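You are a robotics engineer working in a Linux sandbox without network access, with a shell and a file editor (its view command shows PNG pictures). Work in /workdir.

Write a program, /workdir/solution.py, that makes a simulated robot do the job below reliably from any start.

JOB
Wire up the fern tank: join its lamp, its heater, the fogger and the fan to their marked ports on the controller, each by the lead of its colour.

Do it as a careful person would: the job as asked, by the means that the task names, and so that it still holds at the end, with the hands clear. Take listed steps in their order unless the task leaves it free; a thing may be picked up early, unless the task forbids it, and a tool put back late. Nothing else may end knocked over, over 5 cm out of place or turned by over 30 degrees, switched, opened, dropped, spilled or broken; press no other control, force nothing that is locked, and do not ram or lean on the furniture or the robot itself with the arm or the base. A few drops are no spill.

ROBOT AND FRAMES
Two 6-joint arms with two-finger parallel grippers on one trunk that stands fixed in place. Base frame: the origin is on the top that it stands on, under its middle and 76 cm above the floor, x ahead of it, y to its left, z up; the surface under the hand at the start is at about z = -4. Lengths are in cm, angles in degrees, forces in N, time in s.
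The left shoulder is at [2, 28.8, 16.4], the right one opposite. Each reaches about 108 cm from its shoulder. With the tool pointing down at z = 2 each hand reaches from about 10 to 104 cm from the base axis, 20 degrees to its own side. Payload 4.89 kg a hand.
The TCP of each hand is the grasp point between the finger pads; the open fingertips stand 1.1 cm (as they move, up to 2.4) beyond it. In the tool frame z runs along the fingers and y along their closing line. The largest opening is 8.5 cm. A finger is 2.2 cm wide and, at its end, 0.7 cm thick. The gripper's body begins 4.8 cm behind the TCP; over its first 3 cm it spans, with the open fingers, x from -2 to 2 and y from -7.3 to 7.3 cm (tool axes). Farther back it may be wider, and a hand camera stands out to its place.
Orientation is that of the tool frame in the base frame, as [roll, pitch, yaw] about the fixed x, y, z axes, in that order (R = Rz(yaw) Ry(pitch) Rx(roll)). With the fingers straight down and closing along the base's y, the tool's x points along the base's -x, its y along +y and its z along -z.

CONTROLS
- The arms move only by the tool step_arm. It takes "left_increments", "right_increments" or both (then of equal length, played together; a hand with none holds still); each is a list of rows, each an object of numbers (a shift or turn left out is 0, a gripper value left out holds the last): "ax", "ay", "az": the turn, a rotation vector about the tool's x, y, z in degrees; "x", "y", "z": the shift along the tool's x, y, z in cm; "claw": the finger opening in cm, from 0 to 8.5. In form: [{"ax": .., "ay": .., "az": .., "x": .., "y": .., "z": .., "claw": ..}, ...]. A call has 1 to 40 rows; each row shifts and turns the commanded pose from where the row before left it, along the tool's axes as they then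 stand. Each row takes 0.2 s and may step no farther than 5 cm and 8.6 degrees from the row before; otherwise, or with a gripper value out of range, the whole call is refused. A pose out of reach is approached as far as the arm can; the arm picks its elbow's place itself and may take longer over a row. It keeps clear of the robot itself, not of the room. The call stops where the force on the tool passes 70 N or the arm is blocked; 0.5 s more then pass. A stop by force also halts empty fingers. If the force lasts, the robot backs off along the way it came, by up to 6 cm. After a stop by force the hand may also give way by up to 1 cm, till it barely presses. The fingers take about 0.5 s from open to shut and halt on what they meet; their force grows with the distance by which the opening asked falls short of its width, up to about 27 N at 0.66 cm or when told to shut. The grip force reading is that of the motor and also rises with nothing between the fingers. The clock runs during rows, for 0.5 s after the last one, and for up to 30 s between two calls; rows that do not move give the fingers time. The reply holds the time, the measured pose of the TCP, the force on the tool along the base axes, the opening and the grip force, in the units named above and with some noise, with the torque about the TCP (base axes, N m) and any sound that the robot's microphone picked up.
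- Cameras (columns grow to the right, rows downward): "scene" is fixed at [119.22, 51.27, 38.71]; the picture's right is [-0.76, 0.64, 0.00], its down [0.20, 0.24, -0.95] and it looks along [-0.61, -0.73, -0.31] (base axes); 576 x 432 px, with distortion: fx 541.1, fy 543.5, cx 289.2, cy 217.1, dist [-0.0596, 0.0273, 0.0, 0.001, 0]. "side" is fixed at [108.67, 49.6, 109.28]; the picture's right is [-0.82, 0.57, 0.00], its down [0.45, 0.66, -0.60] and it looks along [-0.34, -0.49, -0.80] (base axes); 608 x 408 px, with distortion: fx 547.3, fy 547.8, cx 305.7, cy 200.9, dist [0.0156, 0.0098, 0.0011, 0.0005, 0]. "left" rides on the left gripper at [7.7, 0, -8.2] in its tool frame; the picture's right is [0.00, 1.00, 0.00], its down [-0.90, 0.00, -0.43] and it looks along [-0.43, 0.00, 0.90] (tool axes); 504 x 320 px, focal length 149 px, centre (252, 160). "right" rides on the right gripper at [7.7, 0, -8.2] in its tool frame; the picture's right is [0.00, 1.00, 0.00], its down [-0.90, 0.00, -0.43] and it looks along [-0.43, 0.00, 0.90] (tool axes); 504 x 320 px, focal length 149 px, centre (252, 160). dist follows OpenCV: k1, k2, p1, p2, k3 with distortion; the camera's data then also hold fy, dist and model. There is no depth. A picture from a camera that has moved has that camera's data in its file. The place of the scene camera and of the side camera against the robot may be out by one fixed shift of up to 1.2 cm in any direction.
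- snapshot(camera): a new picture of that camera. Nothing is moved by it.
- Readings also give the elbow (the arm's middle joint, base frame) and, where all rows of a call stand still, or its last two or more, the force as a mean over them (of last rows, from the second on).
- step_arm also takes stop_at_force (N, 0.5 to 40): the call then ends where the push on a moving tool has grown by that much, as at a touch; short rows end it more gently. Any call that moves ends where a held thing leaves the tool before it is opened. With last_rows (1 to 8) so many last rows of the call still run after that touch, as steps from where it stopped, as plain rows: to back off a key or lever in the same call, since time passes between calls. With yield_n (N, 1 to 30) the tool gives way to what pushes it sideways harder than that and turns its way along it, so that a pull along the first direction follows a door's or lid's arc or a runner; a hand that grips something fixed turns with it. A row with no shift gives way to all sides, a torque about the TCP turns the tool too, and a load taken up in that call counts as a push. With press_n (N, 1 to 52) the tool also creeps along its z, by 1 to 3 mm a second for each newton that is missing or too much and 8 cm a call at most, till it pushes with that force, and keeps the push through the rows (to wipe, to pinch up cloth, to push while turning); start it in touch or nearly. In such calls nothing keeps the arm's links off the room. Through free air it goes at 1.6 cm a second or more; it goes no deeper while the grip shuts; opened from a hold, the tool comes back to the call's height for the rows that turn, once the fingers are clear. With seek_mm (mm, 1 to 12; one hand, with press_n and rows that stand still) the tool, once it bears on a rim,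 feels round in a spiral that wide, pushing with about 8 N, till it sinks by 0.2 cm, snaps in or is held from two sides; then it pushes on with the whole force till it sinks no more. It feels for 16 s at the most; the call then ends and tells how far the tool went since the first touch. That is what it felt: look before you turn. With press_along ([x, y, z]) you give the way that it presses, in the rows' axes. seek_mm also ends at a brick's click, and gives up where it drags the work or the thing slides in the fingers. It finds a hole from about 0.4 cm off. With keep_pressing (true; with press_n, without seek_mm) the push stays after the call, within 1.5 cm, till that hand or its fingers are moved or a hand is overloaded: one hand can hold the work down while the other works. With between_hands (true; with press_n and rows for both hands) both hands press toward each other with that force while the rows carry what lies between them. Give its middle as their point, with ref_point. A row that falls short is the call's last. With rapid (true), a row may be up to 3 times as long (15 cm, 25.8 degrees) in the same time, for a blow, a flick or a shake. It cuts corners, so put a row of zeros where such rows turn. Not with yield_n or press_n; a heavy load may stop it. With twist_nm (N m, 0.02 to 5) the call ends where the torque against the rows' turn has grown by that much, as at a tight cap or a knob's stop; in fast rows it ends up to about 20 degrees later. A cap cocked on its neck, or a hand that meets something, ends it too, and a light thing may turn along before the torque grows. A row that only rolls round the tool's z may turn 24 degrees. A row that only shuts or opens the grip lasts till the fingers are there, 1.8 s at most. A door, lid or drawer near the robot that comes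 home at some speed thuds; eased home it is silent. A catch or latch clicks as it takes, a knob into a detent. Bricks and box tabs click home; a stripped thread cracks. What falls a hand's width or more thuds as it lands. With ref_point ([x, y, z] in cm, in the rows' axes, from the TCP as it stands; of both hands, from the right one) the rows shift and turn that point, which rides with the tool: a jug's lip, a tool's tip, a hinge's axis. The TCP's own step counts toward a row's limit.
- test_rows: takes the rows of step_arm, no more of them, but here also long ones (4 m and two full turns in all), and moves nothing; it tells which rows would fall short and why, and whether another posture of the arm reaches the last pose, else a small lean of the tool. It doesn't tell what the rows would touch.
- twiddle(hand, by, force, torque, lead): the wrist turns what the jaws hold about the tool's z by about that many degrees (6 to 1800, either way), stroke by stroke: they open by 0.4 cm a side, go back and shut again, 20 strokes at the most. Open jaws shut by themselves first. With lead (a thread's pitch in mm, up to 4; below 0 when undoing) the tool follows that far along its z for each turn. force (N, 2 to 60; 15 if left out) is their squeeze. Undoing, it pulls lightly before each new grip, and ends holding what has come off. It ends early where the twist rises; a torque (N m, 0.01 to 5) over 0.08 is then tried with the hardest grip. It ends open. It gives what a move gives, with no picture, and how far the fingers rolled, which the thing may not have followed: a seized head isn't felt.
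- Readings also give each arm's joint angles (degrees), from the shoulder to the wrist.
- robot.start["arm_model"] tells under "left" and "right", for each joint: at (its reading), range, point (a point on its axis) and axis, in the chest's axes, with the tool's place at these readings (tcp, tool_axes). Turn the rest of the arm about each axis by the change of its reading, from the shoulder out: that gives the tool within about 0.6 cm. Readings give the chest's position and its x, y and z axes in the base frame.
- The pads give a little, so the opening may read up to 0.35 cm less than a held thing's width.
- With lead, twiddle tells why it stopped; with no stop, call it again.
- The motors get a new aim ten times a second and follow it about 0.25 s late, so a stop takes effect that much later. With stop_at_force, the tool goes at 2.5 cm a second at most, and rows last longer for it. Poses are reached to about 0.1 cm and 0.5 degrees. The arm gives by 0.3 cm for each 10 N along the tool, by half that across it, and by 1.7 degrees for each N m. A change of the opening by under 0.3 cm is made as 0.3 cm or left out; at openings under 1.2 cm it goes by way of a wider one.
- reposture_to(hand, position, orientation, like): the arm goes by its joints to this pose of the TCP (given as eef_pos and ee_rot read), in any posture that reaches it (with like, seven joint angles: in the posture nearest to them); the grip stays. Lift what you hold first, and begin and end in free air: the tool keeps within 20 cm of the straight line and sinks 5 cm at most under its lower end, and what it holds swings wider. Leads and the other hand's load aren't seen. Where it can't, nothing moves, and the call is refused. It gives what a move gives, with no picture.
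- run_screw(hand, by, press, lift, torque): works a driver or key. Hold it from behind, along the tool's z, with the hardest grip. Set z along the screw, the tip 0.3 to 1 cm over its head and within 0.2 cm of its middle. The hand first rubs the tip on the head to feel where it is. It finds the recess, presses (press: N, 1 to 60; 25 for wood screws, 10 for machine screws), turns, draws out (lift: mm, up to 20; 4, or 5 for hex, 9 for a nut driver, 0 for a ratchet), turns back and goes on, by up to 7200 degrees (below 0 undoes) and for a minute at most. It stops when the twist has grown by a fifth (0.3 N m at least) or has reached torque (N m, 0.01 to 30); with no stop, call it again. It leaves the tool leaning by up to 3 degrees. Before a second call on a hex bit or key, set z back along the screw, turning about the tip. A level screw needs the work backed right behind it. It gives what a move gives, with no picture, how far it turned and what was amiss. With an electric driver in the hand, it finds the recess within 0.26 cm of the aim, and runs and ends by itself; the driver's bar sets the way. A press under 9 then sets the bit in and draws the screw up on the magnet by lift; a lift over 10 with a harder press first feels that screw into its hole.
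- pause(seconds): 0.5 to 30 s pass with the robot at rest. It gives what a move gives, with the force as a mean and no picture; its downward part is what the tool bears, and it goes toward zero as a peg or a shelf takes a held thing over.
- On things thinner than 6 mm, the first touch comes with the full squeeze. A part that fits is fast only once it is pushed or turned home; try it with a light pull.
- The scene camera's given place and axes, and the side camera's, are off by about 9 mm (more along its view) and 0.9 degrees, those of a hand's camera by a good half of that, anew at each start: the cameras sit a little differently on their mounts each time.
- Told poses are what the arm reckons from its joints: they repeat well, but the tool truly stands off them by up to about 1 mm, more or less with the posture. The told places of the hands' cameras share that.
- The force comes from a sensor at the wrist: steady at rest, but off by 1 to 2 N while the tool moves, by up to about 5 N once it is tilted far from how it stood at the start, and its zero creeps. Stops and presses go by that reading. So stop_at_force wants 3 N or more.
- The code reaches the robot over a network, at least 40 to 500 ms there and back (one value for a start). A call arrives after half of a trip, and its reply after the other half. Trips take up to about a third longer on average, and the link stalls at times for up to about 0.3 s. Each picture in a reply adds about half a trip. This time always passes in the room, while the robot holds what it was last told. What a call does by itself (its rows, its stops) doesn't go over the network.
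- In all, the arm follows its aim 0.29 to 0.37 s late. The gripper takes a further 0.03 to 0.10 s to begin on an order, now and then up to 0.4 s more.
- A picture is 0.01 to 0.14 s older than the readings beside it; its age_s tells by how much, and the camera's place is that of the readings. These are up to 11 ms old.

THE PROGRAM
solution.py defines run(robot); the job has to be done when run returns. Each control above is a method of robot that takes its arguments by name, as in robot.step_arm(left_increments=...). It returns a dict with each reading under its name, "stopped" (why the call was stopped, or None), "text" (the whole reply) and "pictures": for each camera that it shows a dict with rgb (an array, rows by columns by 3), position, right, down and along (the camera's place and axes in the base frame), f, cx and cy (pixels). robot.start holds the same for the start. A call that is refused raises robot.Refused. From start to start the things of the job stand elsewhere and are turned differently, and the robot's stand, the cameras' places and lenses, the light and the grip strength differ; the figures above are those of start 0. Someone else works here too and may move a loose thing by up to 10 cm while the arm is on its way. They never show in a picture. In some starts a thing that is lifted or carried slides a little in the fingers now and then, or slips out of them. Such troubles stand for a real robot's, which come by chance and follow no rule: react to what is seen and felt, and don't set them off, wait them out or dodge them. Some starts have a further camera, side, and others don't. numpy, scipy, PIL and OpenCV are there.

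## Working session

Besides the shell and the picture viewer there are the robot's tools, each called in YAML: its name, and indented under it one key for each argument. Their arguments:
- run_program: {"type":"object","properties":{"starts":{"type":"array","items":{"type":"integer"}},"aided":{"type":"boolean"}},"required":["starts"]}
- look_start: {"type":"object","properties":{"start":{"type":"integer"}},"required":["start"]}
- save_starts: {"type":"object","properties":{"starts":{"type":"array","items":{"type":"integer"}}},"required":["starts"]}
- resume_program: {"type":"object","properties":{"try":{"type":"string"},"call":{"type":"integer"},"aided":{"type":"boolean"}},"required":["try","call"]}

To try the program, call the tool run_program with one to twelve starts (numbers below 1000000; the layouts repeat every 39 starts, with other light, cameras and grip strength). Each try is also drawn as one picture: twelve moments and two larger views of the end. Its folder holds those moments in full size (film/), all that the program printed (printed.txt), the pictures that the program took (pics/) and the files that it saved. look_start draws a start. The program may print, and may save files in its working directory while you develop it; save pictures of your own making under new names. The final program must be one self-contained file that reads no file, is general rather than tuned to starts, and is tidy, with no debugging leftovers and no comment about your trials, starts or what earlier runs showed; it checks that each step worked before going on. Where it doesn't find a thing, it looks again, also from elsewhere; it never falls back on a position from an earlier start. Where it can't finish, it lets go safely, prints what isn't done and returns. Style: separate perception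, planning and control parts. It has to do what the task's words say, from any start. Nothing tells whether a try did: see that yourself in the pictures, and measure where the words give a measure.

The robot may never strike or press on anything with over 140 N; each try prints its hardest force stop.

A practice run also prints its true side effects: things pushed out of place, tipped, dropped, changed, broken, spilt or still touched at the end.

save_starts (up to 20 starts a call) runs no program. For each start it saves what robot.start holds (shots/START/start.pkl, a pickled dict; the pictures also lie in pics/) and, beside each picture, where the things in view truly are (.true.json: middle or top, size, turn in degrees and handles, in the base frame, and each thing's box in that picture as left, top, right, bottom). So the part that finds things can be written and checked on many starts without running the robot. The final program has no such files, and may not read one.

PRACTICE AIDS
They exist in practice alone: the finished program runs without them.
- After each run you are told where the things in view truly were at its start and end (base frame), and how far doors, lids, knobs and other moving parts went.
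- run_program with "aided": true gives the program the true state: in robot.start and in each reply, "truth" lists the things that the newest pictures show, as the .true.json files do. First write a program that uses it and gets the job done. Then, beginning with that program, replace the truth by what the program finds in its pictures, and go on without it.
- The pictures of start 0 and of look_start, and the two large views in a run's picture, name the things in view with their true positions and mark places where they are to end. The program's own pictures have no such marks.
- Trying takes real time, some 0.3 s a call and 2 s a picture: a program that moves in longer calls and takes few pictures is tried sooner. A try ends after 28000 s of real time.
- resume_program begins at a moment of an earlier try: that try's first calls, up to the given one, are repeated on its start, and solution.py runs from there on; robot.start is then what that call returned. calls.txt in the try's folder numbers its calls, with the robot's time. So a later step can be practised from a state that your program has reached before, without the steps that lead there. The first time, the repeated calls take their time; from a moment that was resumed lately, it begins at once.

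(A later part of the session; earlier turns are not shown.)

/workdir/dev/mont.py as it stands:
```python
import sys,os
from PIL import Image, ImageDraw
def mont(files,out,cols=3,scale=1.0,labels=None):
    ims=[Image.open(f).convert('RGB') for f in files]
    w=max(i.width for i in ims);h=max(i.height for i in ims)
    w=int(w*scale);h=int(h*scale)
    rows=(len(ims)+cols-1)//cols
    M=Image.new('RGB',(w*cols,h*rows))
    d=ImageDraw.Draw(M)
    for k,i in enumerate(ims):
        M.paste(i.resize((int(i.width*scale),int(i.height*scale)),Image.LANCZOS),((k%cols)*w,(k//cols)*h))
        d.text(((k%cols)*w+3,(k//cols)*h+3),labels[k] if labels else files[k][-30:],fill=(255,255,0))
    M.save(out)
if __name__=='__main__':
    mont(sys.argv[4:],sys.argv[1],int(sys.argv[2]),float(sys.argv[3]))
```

View /workdir/dev/m1.png

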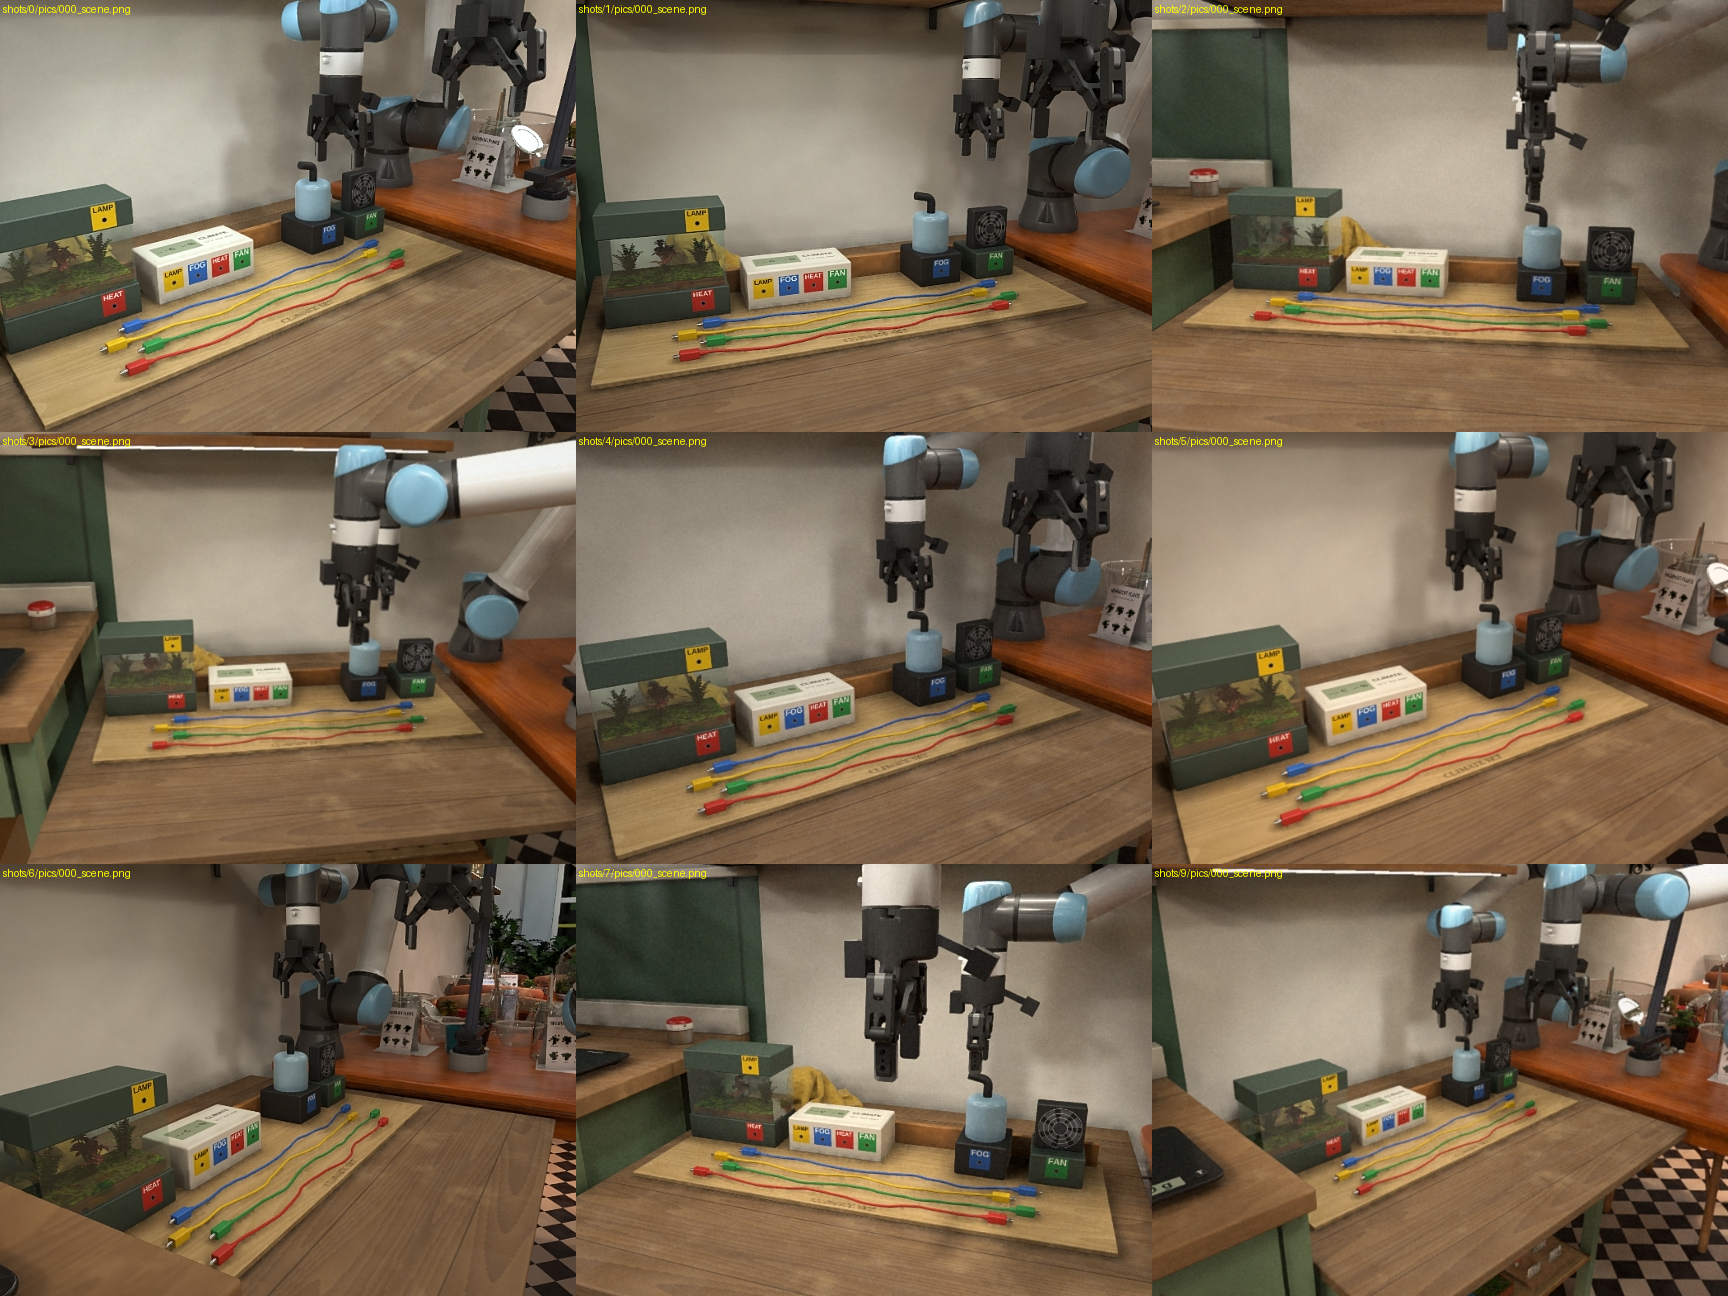

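```bash
cd /workdir; python3 dev/mont.py dev/m1.png 5 0.62 $(for s in 10 11 12 13 14 15 16 17 18 19 21 22 23 24 25 26 27 28 29 30 31 32 33 34 35 36 37 38 47; do echo shots/$s/pics/000_scene.png; done); python3 -c "
from PIL import Image
a=Image.open('shots/7/pics/000_scene.png').crop((80,160,576,390)).resize((496*3,230*3),Image.LANCZOS);a.save('dev/z.png')"
```

```text
(no output)
```

View /workdir/dev/m1.png

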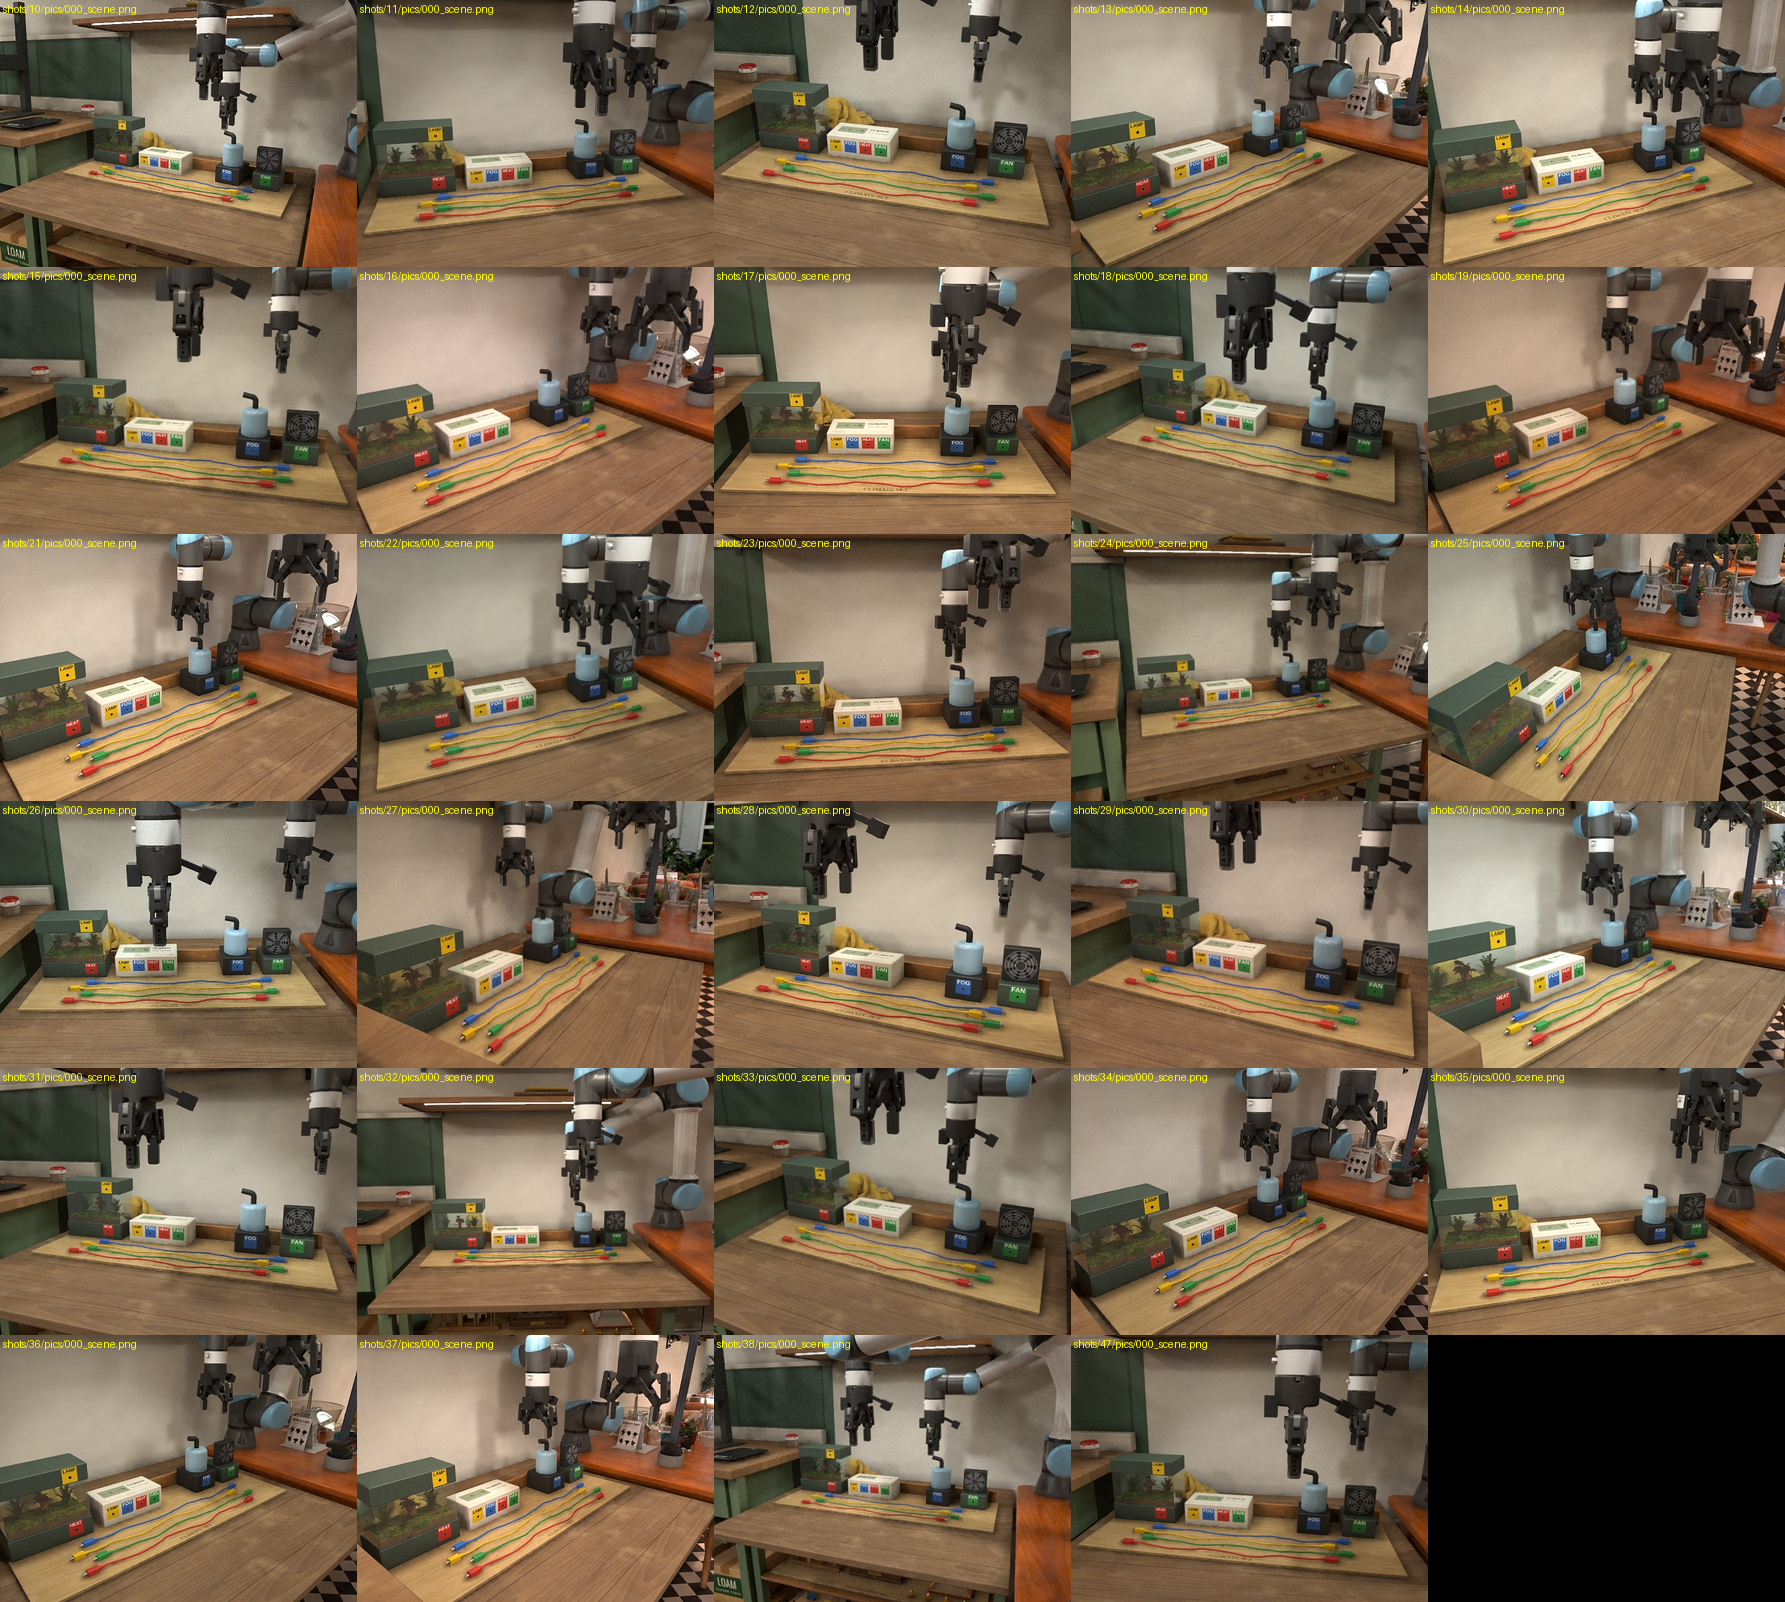

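View /workdir/dev/z.png

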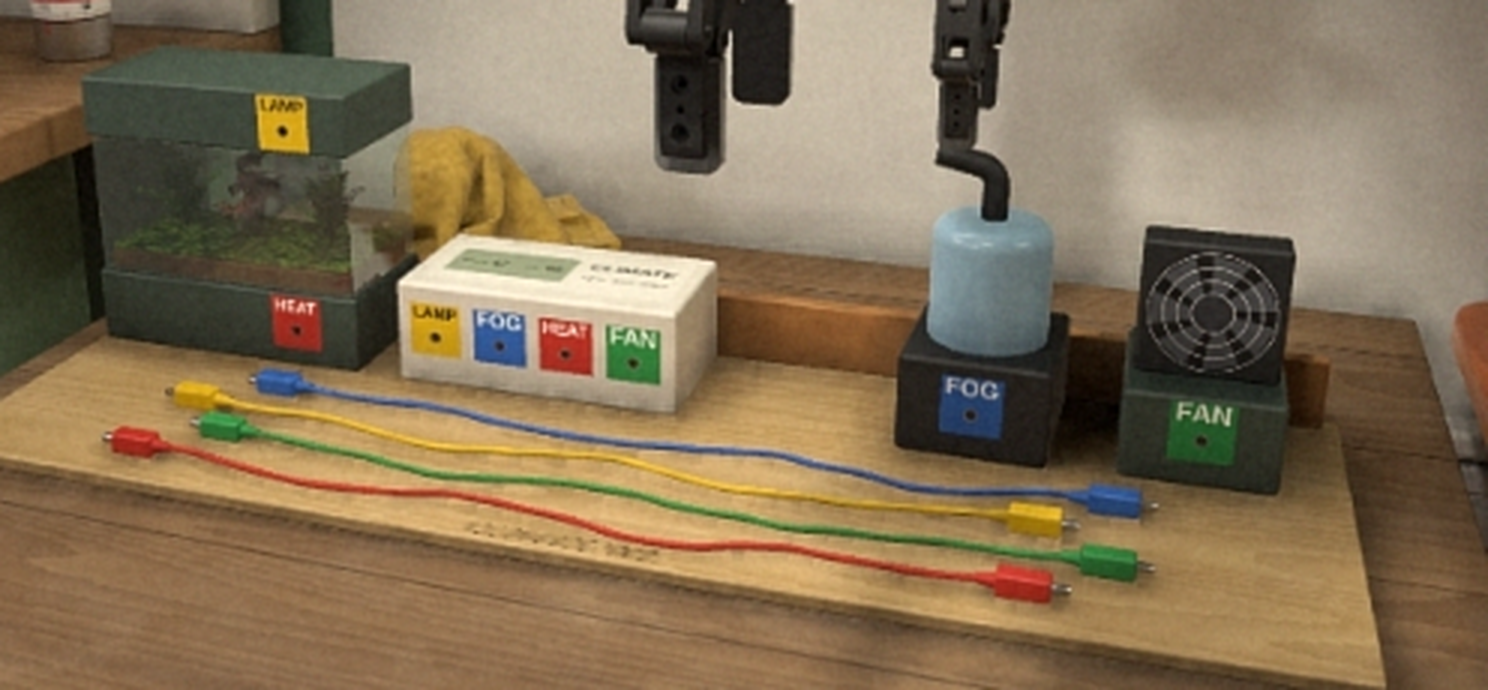

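```bash
cd /workdir; cat > dev/kin.py <<'E'
import numpy as np, pickle
from scipy.spatial.transform import Rotation as Rot
def rv(v): return Rot.from_rotvec(np.radians(v)).as_matrix()
class Arm:
    def __init__(s,m,chest):
        s.at=np.array(m['at']);s.rng=np.array(m['range']);s.pt=np.array(m['point'])+chest;s.ax=np.array(m['axis'])
        s.tcp=np.array(m['tcp'])+chest;s.R=np.array(m['tool_axes']).T
        s.idx=[0,1,3,4,5,6]
    def fk(s,q):
        R=np.eye(3);t=np.zeros(3);P=[];A=[]
        for i in s.idx:
            a=R@s.ax[i];p=R@s.pt[i]+t;P.append(p);A.append(a)
            Q=rv(a/np.linalg.norm(a)*(q[i]-s.at[i]))
            R=Q@R;t=Q@(t-p)+p
        return R@s.tcp+t,R@s.R,np.array(P),np.array(A)
    def ik(s,p,R,q0,n=60):
        q=np.array(q0,float)
        for _ in range(n):
            x,Rx,P,A=s.fk(q)
            e=np.r_[p-x,30*Rot.from_matrix(R@Rx.T).as_rotvec()]
            if np.linalg.norm(e)<0.01:break
            J=np.r_[np.cross(A,x-P).T,30*A.T]
            d=np.degrees(J.T@np.linalg.solve(J@J.T+1.0*np.eye(6),e))
            d*=min(1,15/np.abs(d).max())
            q[s.idx]+=d
            q[3]=max(q[3],2)
        return q,np.linalg.norm(e)
def grip(axis_yaw,tilt,roll):
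    a=np.array([np.cos(np.radians(axis_yaw)),np.sin(np.radians(axis_yaw)),0]);z=np.array([0,0,-1.]);x=-a;y=np.cross(z,x)
    R=np.c_[x,y,z]@rv([0,-tilt,0])
    return rv(a*roll)@R
if __name__=='__main__':
    st=pickle.load(open('shots/0/start.pkl','rb'))
    arms={h:Arm(st['arm_model'][h],np.array(st['chest position'])) for h in('left','right')}
    np.set_printoptions(precision=1,suppress=True,linewidth=150)
    def path(h,poses):
        a=arms[h];q=a.at.copy();x,R,_,_=a.fk(q)
        for name,p,R2 in poses:
            p=np.array(p,float)
            w=Rot.from_matrix(R2@R.T).as_rotvec()
            for k in np.linspace(0,1,12)[1:]:
                q,e=a.ik(x+(p-x)*k,Rot.from_rotvec(w*k).as_matrix()@R,q)
            x,R=p,R2
            print(h,name,p,'q',q,'err %.2f'%e,'elbow',a.fk(q)[2][2],'z',R2[:,2].round(2))
    for tilt in(30,):
      path('right',[('red far',(98,-9,-2.3),grip(-5,tilt,0)),('red far',(98,-6,-2.3),grip(-5,tilt,0)),('yel far',(98,-14,-2.3),grip(-5,tilt,0))]+
        [('heat r%d'%r,(93,-19.5,0),grip(-92,tilt,r)) for r in(30,20,10,0)]+[('heat pre r%d'%r,(93,-14,0),grip(-92,tilt,r)) for r in(30,20,10,0)]+[('lamp r%d'%r,(93,-14,13),grip(-92,tilt,r)) for r in(45,30,20,10,0)]+
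        [('fog',(80,-14,0),grip(-90,tilt,0)),('fan',(64,-14,0),grip(-90,tilt,0)),('fogger',(47,-14,0),grip(-90,tilt,0)),('fan',(31,-14,0),grip(-90,tilt,0)),('near',(40,-10,-2),grip(-170,tilt,0))])
      path('left',[('mid',(50,-10,10),grip(-90,tilt,0)),('near',(44,-7,-2.3),grip(-170,tilt,0)),('near',(35,-23,-2.3),grip(-170,tilt,0))]+
        [('lampport r%d'%r,(84,-20,0),grip(-92,tilt,r)) for r in(30,20,10,0)]+[('heatport r%d'%r,(75,-20,0),grip(-92,tilt,r)) for r in(10,0)]+[('fan',(31,-26,0),grip(-90,tilt,0))])
E
python3 dev/kin.py
```

```text
right red far [98.  -9.  -2.3] q [ 14.2  73.4   0.   38.6 140.6  99.5  16.8] err 0.00 elbow [ 45.3 -31.3  28.6] z [ 0.5 -0.  -0.9]
right red far [98.  -6.  -2.3] q [ 16.1  76.    0.   33.1 137.4 100.4  18.5] err 0.00 elbow [ 45.4 -29.9  26.7] z [ 0.5 -0.  -0.9]
right yel far [ 98.  -14.   -2.3] q [ 10.9  70.1   0.   45.7 144.9  97.9  13.9] err 0.00 elbow [ 45.1 -33.7  30.9] z [ 0.5 -0.  -0.9]
right heat r30 [ 93.  -19.5   0. ] q [ 15.3  67.3   0.   50.1 136.8 127.3 108.9] err 0.00 elbow [ 43.6 -31.   32.8] z [ 0.4 -0.5 -0.8]
right heat r20 [ 93.  -19.5   0. ] q [ 14.7  69.3   0.   40.7 119.8 124.3 109. ] err 0.01 elbow [ 44.3 -31.3  31.4] z [ 0.3 -0.5 -0.8]
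right heat r10 [ 93.  -19.5   0. ] q [ 14.   75.2   0.   24.7 100.3 121.5 108.6] err 0.00 elbow [ 45.7 -31.4  27.3] z [ 0.1 -0.5 -0.8]
right heat r0 [ 93.  -19.5   0. ] q [ 13.3  91.2   0.    2.   70.3 118.8 107.3] err 17.08 elbow [ 47.2 -31.5  15.5] z [-0.  -0.5 -0.9]
right heat pre r30 [ 93. -14.   0.] q [ 18.9  70.8   0.   41.8 129.5 128.4 113.2] err 0.00 elbow [ 43.8 -28.4  30.4] z [ 0.4 -0.5 -0.8]
right heat pre r20 [ 93. -14.   0.] q [ 18.1  74.2   0.   29.9 111.6 124.8 113.2] err 0.00 elbow [ 44.7 -28.6  28. ] z [ 0.3 -0.5 -0.8]
right heat pre r10 [ 93. -14.   0.] q [ 17.3  88.4   0.    2.   83.7 121.4 112.3] err 5.60 elbow [ 46.3 -28.7  17.6] z [ 0.1 -0.5 -0.8]
right heat pre r0 [ 93. -14.   0.] q [ 16.5  97.2   0.    2.   58.5 118.3 110.5] err 29.30 elbow [ 46.2 -29.3  11.1] z [-0.  -0.5 -0.9]
right lamp r45 [ 93. -14.  13.] q [ 19.9  61.    0.   50.6 143.5 133.8 111.5] err 0.00 elbow [ 40.7 -28.7  37. ] z [ 0.6 -0.5 -0.6]
right lamp r30 [ 93. -14.  13.] q [ 18.9  62.9   0.   38.1 117.8 128.4 113.2] err 0.00 elbow [ 41.6 -29.1  35.7] z [ 0.4 -0.5 -0.8]
right lamp r20 [ 93. -14.  13.] q [ 18.1  69.1   0.   21.1  97.7 124.8 113.2] err 0.00 elbow [ 43.5 -29.   31.6] z [ 0.3 -0.5 -0.8]
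right lamp r10 [ 93. -14.  13.] q [ 17.3  85.2   0.    2.   67.4 121.4 111.9] err 18.59 elbow [ 46.2 -28.7  20. ] z [ 0.1 -0.5 -0.8]
right lamp r0 [ 93. -14.  13.] q [  16.4  108.1    0.     2.  -353.3  118.6  109.1] err 65.66 elbow [ 44.6 -29.9   3.2] z [-0.  -0.5 -0.9]
right fog [ 80. -14.   0.] q [  19.3   60.3    0.    51.7 -618.9  118.2  112. ] err 0.00 elbow [ 40.6 -29.1  37.5] z [ 0.  -0.5 -0.9]
right fan [ 64. -14.   0.] q [  23.7   42.7    0.    85.8 -604.5  117.2  116.9] err 0.00 elbow [ 32.1 -29.8  47.6] z [ 0.  -0.5 -0.9]
right fogger [ 47. -14.   0.] q [  30.8   29.1    0.   110.3 -597.1  115.4  124.6] err 0.00 elbow [ 23.4 -30.8  53.6] z [ 0.  -0.5 -0.9]
right fan [ 31. -14.   0.] q [  41.6   18.6    0.   126.5 -595.9  112.   135.7] err 0.00 elbow [ 15.7 -32.5  56.7] z [ 0.  -0.5 -0.9]
right near [ 40. -10.  -2.] q [  23.    29.7    0.   109.1 -610.6   83.5  191.3] err 0.00 elbow [ 25.1 -33.1  53.3] z [-0.5 -0.1 -0.9]
left mid [ 50. -10.  10.] q [ 29.2  26.6   0.  105.2 147.6  64.1 -57.2] err 0.00 elbow [22.3 32.1 54.4] z [ 0.  -0.5 -0.9]
left near [44.  -7.  -2.3] q [  31.9   41.7    0.    89.   107.4   70.5 -142.1] err 0.00 elbow [29.6 26.5 48.2] z [-0.5 -0.1 -0.9]
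left near [ 35.  -23.   -2.3] q [  46.7   49.2    0.    75.8  107.4   65.3 -127.2] err 0.00 elbow [27.6 18.1 44.2] z [-0.5 -0.1 -0.9]
left lampport r30 [ 84. -20.   0.] q [ 26.9  71.6   0.   45.5 156.   74.3 -67.7] err 0.01 elbow [41.7 23.1 29.8] z [ 0.4 -0.5 -0.8]
left lampport r20 [ 84. -20.   0.] q [ 26.   72.9   0.   38.3 141.5  70.3 -66.1] err 0.01 elbow [42.2 23.6 28.9] z [ 0.3 -0.5 -0.8]
left lampport r10 [ 84. -20.   0.] q [ 25.1  76.8   0.   26.6 124.8  66.4 -65.1] err 0.00 elbow [43.2 23.8 26.1] z [ 0.1 -0.5 -0.8]
left lampport r0 [ 84. -20.   0.] q [ 24.2  90.5   0.    2.   98.4  62.4 -64.7] err 7.42 elbow [44.5 24.  16. ] z [-0.  -0.5 -0.9]
left heatport r10 [ 75. -20.   0.] q [ 27.8  62.9   0.   56.  141.4  67.4 -62.4] err 0.00 elbow [39.2 23.7 35.8] z [ 0.1 -0.5 -0.8]
left heatport r0 [ 75. -20.   0.] q [ 26.7  65.5   0.   47.7 126.7  63.  -62. ] err 0.01 elbow [40.2 24.  34.1] z [-0.  -0.5 -0.9]
left fan [ 31. -26.   0.] q [ 53.3  40.8   0.  103.4 169.1  72.6 -32.9] err 0.00 elbow [22.1 19.3 48.6] z [ 0.  -0.5 -0.9]
```

```bash
cd /workdir; cat > solution.py <<'E'
import numpy as np, pickle, time
from scipy.spatial.transform import Rotation as Rot
def rv(v): return Rot.from_rotvec(np.radians(v)).as_matrix()
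def grip(axis_yaw,tilt,roll):
    a=np.array([np.cos(np.radians(axis_yaw)),np.sin(np.radians(axis_yaw)),0]);z=np.array([0,0,-1.]);x=-a;y=np.cross(z,x)
    R=np.c_[x,y,z]@rv([0,-tilt,0])
    return rv(a*roll)@R
class B:
    def __init__(s,robot): s.r=robot;s.last=robot.start;s.log=[]
    def pose(s,h):
        return np.array(s.last[h+'_eef_pos']),Rot.from_euler('xyz',s.last[h+'_ee_rot'],degrees=True).as_matrix()
    def move(s,h,p,R,claw=None,step=4.0,**kw):
        p0,R0=s.pose(h);p=np.array(p,float)
        w=Rot.from_matrix(R0.T@R).as_rotvec(degrees=True)
        n=int(max(1,np.ceil(np.linalg.norm(p-p0)/step),np.ceil(np.linalg.norm(w)/8)))
        rows=[];Rk=R0
        for k in range(n):
            d=Rk.T@(p-p0)/n
            row=dict(x=d[0],y=d[1],z=d[2],ax=w[0]/n,ay=w[1]/n,az=w[2]/n)
            if claw is not None: row['claw']=claw
            rows.append({a:float(b) for a,b in row.items()});Rk=Rk@rv(w/n)
        t=time.time()
        s.last=s.r.step_arm(**{h+'_increments':rows},**kw)
        p1,R1=s.pose(h)
        print('move',h,p,'->',p1,'rot err',Rot.from_matrix(R1.T@R).as_rotvec(degrees=True).round(2),s.last['stopped'],'t',s.last['t'],'real %.1f'%(time.time()-t),list(s.last.get('pictures',{})),s.last[h+'_contact_force'])
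    def snap(s,c,tag):
        t=time.time()
        r=s.r.snapshot(camera=c)
        print('snap',tag,'real %.1f'%(time.time()-t),list(r.keys()) if not s.log else '')
        if not s.log: print(r['text'])
        s.log.append((tag,c,r,{k:v for k,v in s.last.items() if k!='pictures'}))
def run(robot):
    b=B(robot)
    print([t['name'] for t in robot.start['truth']] if 'truth' in robot.start else None)
    p,R=b.pose('right')
    b.move('right',p+[0,0,8],R)
    print(b.last['text'])
    b.move('right',[50,-12,24],R)
    b.move('right',[75,-10,15],grip(0,30,0));b.snap('right','far_over')
    b.move('right',[90,-12,5],grip(0,30,0));b.snap('right','far_close')
    b.move('right',[91.8,-10.5,1],grip(0,30,0),claw=3);b.snap('right','far_close2')
    b.move('right',[88,-10,12],grip(0,30,0))
    b.move('right',[88,-10,12],grip(-90,30,25));b.snap('right','tank')
    b.move('right',[90,-15,3],grip(-90,30,25));b.snap('right','heat')
    b.move('right',[76,-12,8],grip(-90,30,0));b.snap('right','ctl')
    b.move('right',[76,-17,2],grip(-90,30,0),claw=1.3);b.snap('right','ctl2')
    b.move('right',[70,-10,20],grip(-90,0,0),claw=3)
    b.move('left',[45,12,22],grip(0,60,0));b.snap('left','look_at_right')
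    b.snap('scene','sc');b.snap('side','sd')
    pickle.dump(b.log,open('log.pkl','wb'))
E
```

```text
(no output)
```

run_program:
  starts: [0]
  aided: true

```text
start 0: the program ran to its end; ended at 27 s after 22 calls; force stops 0; side effects: pressed on kit shelves with the arm or base; picture: runs/003_start0/film.png
truly, at the start (base frame, cm): blue lead middle [65.7, -17.1, -2.7]; blue barrel plug middle [91.8, -17.3, -2.3], turned 80.0 degrees; blue barrel plug middle [39.6, -17.0, -2.3], turned -79.0 degrees; yellow lead middle [69.8, -13.7, -2.7]; yellow barrel plug middle [95.8, -13.9, -2.3], turned 83.0 degrees; yellow barrel plug middle [43.7, -13.6, -2.3], turned -79.0 degrees; green lead middle [65.7, -10.3, -2.7]; green barrel plug middle [91.8, -10.5, -2.3], turned 87.0 degrees; green barrel plug middle [39.7, -10.2, -2.3], turned -81.0 degrees; red lead middle [69.8, -7.0, -2.7]; red barrel plug middle [95.9, -7.1, -2.3], turned 86.0 degrees; red barrel plug middle [43.7, -6.8, -2.3], turned -76.0 degrees; fogger middle [47.7, -26.2, 6.0], turned 180.0 degrees; airing fan middle [35.2, -26.1, 3.9], turned 180.0 degrees; climate set board middle [67.7, -18.3, -1.2], turned 180.0 degrees; controller middle [75.7, -26.4, 0.5], turned 180.0 degrees
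truly, at the end (base frame, cm): blue lead middle [65.7, -17.1, -2.7]; blue barrel plug middle [91.8, -17.3, -2.3], turned 80.0 degrees; blue barrel plug middle [39.6, -17.0, -2.3], turned -79.0 degrees; yellow lead middle [69.8, -13.7, -2.7]; yellow barrel plug middle [95.8, -13.9, -2.3], turned 83.0 degrees; yellow barrel plug middle [43.7, -13.6, -2.3], turned -79.0 degrees; green lead middle [65.7, -10.3, -2.7]; green barrel plug middle [91.8, -10.5, -2.3], turned 87.0 degrees; green barrel plug middle [39.7, -10.2, -2.3], turned -81.0 degrees; red lead middle [69.8, -7.0, -2.7]; red barrel plug middle [95.9, -7.1, -2.3], turned 86.0 degrees; red barrel plug middle [43.7, -6.8, -2.3], turned -76.0 degrees; climate set board middle [67.7, -18.3, -1.2], turned 180.0 degrees; controller middle [75.7, -26.4, 0.5], turned 180.0 degrees; fogger middle [47.7, -26.2, 6.0], turned 180.0 degrees; airing fan middle [35.2, -26.1, 3.9], turned 180.0 degrees
err [ -0.26 -10.8    0.12] stopped in row 7 (right hand): the arm was blocked (forearm on something outside); the commanded pose is now the measured one t 6.3 real 1.0 [] [0.1, 0.3, 1.2]
snap far_over real 1.1 ['stopped', 'text', 'taken', 'truth', 'pictures']
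taken
move right [ 90. -12.   5.] -> [ 65.07 -11.91  16.07] rot err [ -0.16 -10.7    0.11] stopped in row 2 (right hand): the arm was blocked (forearm on something outside); the commanded pose is now the measured one t 8.3 real 0.8 [] [0.6, 0.4, 0.3]
snap far_close real 0.4 
move right [ 91.8 -10.5   1. ] -> [ 64.38 -11.85  15.67] rot err [ -0.12 -10.5    0.2 ] stopped in row 2 (right hand): the arm was blocked (forearm on something outside); the commanded pose is now the measured one t 10.5 real 0.8 [] [1.2, 0.6, 0.5]
snap far_close2 real 0.5 
move right [ 88. -10.  12.] -> [ 64.39 -11.7   15.44] rot err [ 0.03 -9.9   0.28] stopped in row 3 (right hand): the arm was blocked (forearm on something outside); the commanded pose is now the measured one t 13.0 real 1.0 [] [1.1, 0.5, 0.5]
move right [ 88. -10.  12.] -> [ 64.51 -11.67  15.34] rot err [ 18.69 -25.54  83.83] stopped in row 3 (right hand): the arm was blocked (forearm on something outside); the commanded pose is now the measured one t 15.0 real 1.1 [] [0.5, 0.2, 0.2]
snap tank real 0.5 
move right [ 90. -15.   3.] -> [ 64.24 -11.77  14.7 ] rot err [ 17.81 -24.57  80.26] stopped in row 3 (right hand): the arm was blocked (forearm on something outside); the commanded pose is now the measured one t 17.3 real 0.9 [] [1.1, 0.6, 0.3]
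snap heat real 0.6 
move right [ 76. -12.   8.] -> [ 64.85 -11.81  14.36] rot err [35.04 -6.58 68.03] stopped in row 3 (right hand): the arm was blocked (forearm on something outside); the commanded pose is now the measured one t 18.8 real 0.6 [] [0.7, 0.9, 0.6]
snap ctl real 0.7 
move right [ 76. -17.   2.] -> [ 63.83 -11.92  14.24] rot err [34.87 -6.44 66.57] stopped in row 2 (right hand): the arm was blocked (forearm on something outside); the commanded pose is now the measured one t 20.9 real 0.8 [] [0.9, 0.7, 0.4]
snap ctl2 real 0.5 
move right [ 70. -10.  20.] -> [ 63.38 -11.74  14.75] rot err [14.67 17.2  65.24] stopped in row 3 (right hand): the arm was blocked; the commanded pose is now the measured one t 23.3 real 0.9 [] [0.0, 0.6, 0.4]
move left [45. 12. 22.] -> [44.99 12.03 22.06] rot err [-0.3 -0.3  0. ] None t 25.8 real 1.1 [] [0.0, 0.6, 0.5]
snap look_at_right real 1.1 
snap sc real 0.6 
snap sd real 0.6
```

View /workdir/runs/003_start0/film.png

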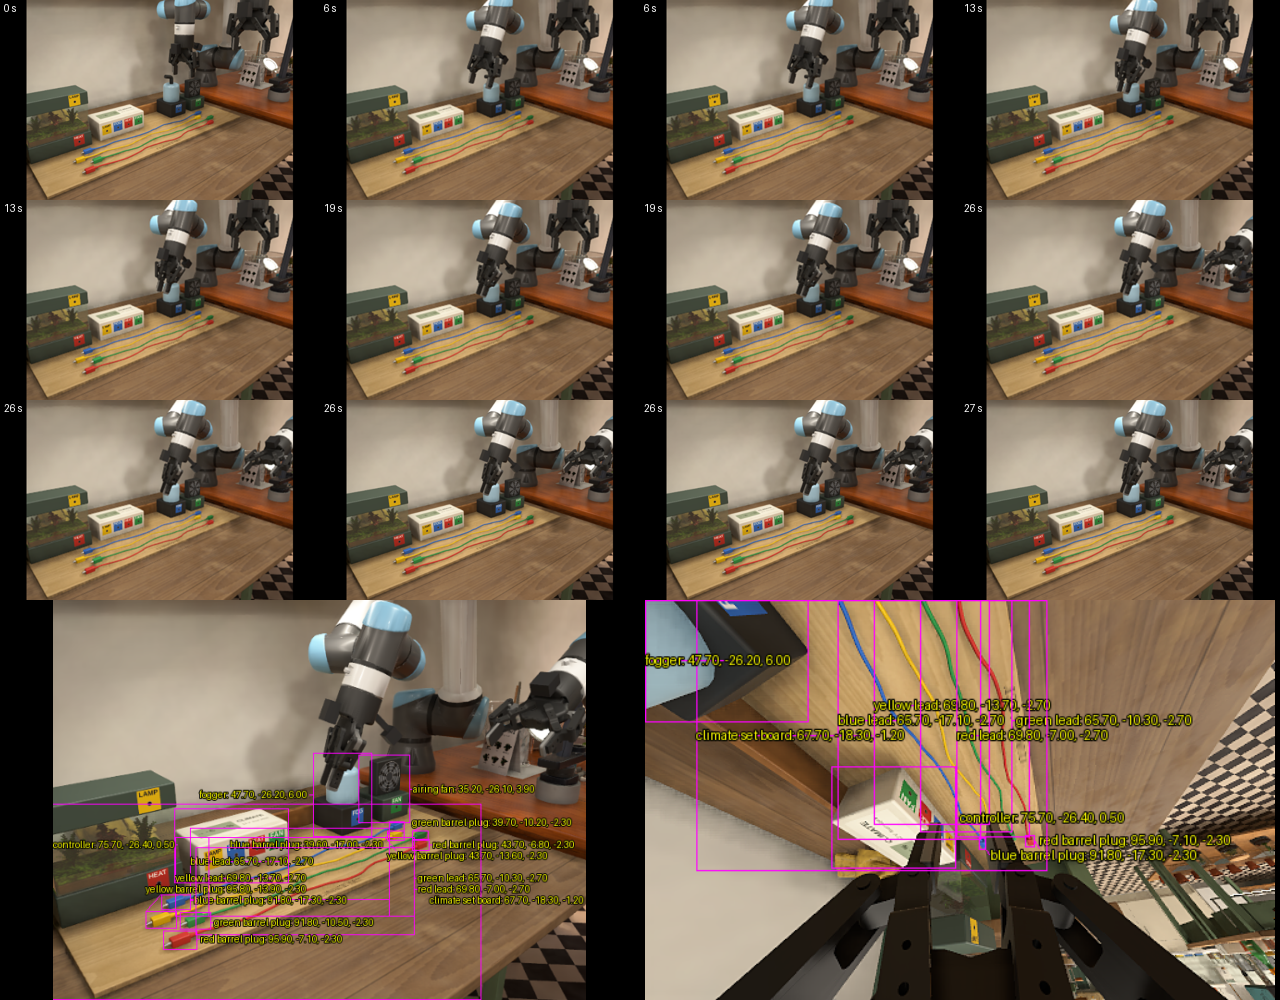

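```bash
cd /workdir; ls -R runs | head -60; head -c 3500 runs/003_start0/printed.txt; cat runs/003_start0/calls.txt | cut -c1-200 | head; python3 dev/mont.py dev/m1.png 3 1 $(for s in 10 32 38; do echo shots/$s/pics/000_scene.png; done) $(for s in 0 1 2 3 10 12; do echo shots/$s/pics/000_side.png; done)
```

```text
runs:
003_start0

runs/003_start0:
calls.txt
film
film.png
log.pkl
pics
printed.txt
solution.py

runs/003_start0/film:
00_0s.png
01_6s.png
02_6s.png
03_13s.png
04_13s.png
05_19s.png
06_19s.png
07_26s.png
08_26s.png
09_26s.png
10_26s.png
11_27s.png

runs/003_start0/pics:
000_left.json
000_left.png
000_right.json
000_right.png
000_scene.json
000_scene.png
000_side.json
000_side.png
005_right.json
005_right.png
007_right.json
007_right.png
009_right.json
009_right.png
013_right.json
013_right.png
015_right.json
015_right.png
018_right.json
018_right.png
020_right.json
020_right.png
024_left.json
024_left.png
025_scene.json
025_scene.png
026_side.json
026_side.png
['blue lead', 'blue barrel plug', 'blue barrel plug', 'yellow lead', 'yellow barrel plug', 'yellow barrel plug', 'green lead', 'green barrel plug', 'green barrel plug', 'red lead', 'red barrel plug', 'red barrel plug', 'fogger', 'airing fan', 'climate set board', 'controller']
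move right [ 49.87 -16.93  24.75] -> [ 49.27 -16.95  19.41] rot err [0. 0. 0.] stopped in row 2 (right hand): the arm was blocked (forearm on something outside); the commanded pose is now the measured one t 2.0 real 1.0 [] [-0.2, 0.0, -0.3]
t: 2.0
left_eef_pos: [54.45, 13.42, 30.15]
left_ee_rot: [180.0, 0.0, 180.0]
left_contact_force: [0.2, -0.1, -0.2]
left_torque: [0.01, 0.01, 0.02]
left_width: 8.52
left_finger_force: 0.1
left_joint angles: [16.7, 7.6, 0.0, 88.5, 96.2, 90.0, 16.7]
left_elbow: [11.2, 39.7, 58.5]
right_eef_pos: [49.27, -16.95, 19.41]
right_ee_rot: [-180.0, 0.0, -179.9]
right_contact_force: [-0.2, 0.0, -0.3]
right_torque: [0.0, -0.03, 0.0]
right_width: 8.52
right_finger_force: 0.0
right_joint angles: [14.5, 2.8, 0.0, 110.1, 112.8, 90.0, 14.4]
right_elbow: [7.82, -40.82, 58.91]
right joints allow a turn about the tool's z of: [160.0, -190.0]
the right forearm leant on something, up to 80 N
chest position: [-0.0, 0.0, 16.41]
chest axes: [[1.0, 0.0, 0.0], [0.0, 1.0, 0.0], [0.0, 0.0, 1.0]]
hardest press of base, trunk or arm so far: 64 N
stops so far: 1
stopped in row 2 (right hand): the arm was blocked (forearm on something outside); the commanded pose is now the measured one
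move right [ 50. -12.  24.] -> [ 48.97 -15.73  19.36] rot err [ 0.  -0.1  0. ] stopped in row 2 (right hand): the arm was blocked (forearm on something outside); the commanded pose is now the measured one t 4.0 real 0.8 [] [-0.3, 0.6, 0.3]
move right [ 75. -10.  15.] -> [ 65.99 -11.94  16.81] rot err [ -0.26 -10.8    0.12] stopped in row 7 (right hand): the arm was blocked (forearm on something outside); the commanded pose is now the measured one t 6.3 real 1.0 [] [0.1, 0.3, 1.2]
snap far_over real 1.1 ['stopped', 'text', 'taken', 'truth', 'pictures']
taken
move right [ 90. -12.   5.] -> [ 65.07 -11.91  16.07] rot err [ -0.16 -10.7    0.11] stopped in row 2 (right hand): the arm was blocked (forearm on something outside); the commanded pose is now the measured one t 8.3 real 0.8 [] [0.6, 0.4, 0.3]
snap far_close real 0.4 
move right [ 91.8 -10.5   1. ] -> [ 64.38 -11.85  15.67] rot err [ -0.12 -10.5    0.2 ] stopped in row 2 (right hand): the arm was blocked (forearm on something outside); the commanded pose is now the measured one t 10.5 real 0.8 [] [1.2, 0.6, 0.5]
snap far_close2 real 0.5 
move right [ 88. -10.  12.] -> [ 64.39 -11.7   15.44] rot err [ 0.03 -9.9   0.28] stopped in row 3 (right hand): the arm was blocked (forearm on something outside); the commanded pose is now the measured one t 13.0 real 1.0 [] [1.1, 0.5, 0.5]
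move right [ 88. -10.  12.] -> [ 64.51 -11.67  15.34] rot err [ 18.69 -25.54  83.83] stopped in row 3 (right hand): the arm was blocked (forearm on something outside); the commanded pose is now the measured one t 15.0 real 1.1 [] [0.5, 0.2, 0.2]
snap tank real 0.5 
move right [ 90. -15.   3.] -> [ 64.24 -11.77  14.7 ] rot err [ 17.81 -24.57  80.26] stopped in row 3 (right hand): the arm was blocked (forearm on something outside); the commanded pose is now the measured one t 17.3 real 0.9 [] [1.1, 0.6, 0.3]
snap heat real 0.6 
move right [ 76. -12.   8.] -> [ 64.85 -11.81  14.36] rot err [35.04 -6.58 68.03] stopped in row 3 (right hand): the arm was blocke1 2.0 s step_arm
2 4.0 s step_arm
3 6.3 s step_arm
4 6.5 s snapshot
5 8.3 s step_arm
6 8.5 s snapshot
7 10.5 s step_arm
8 10.7 s snapshot
9 13.0 s step_arm
10 15.0 s step_arm
```

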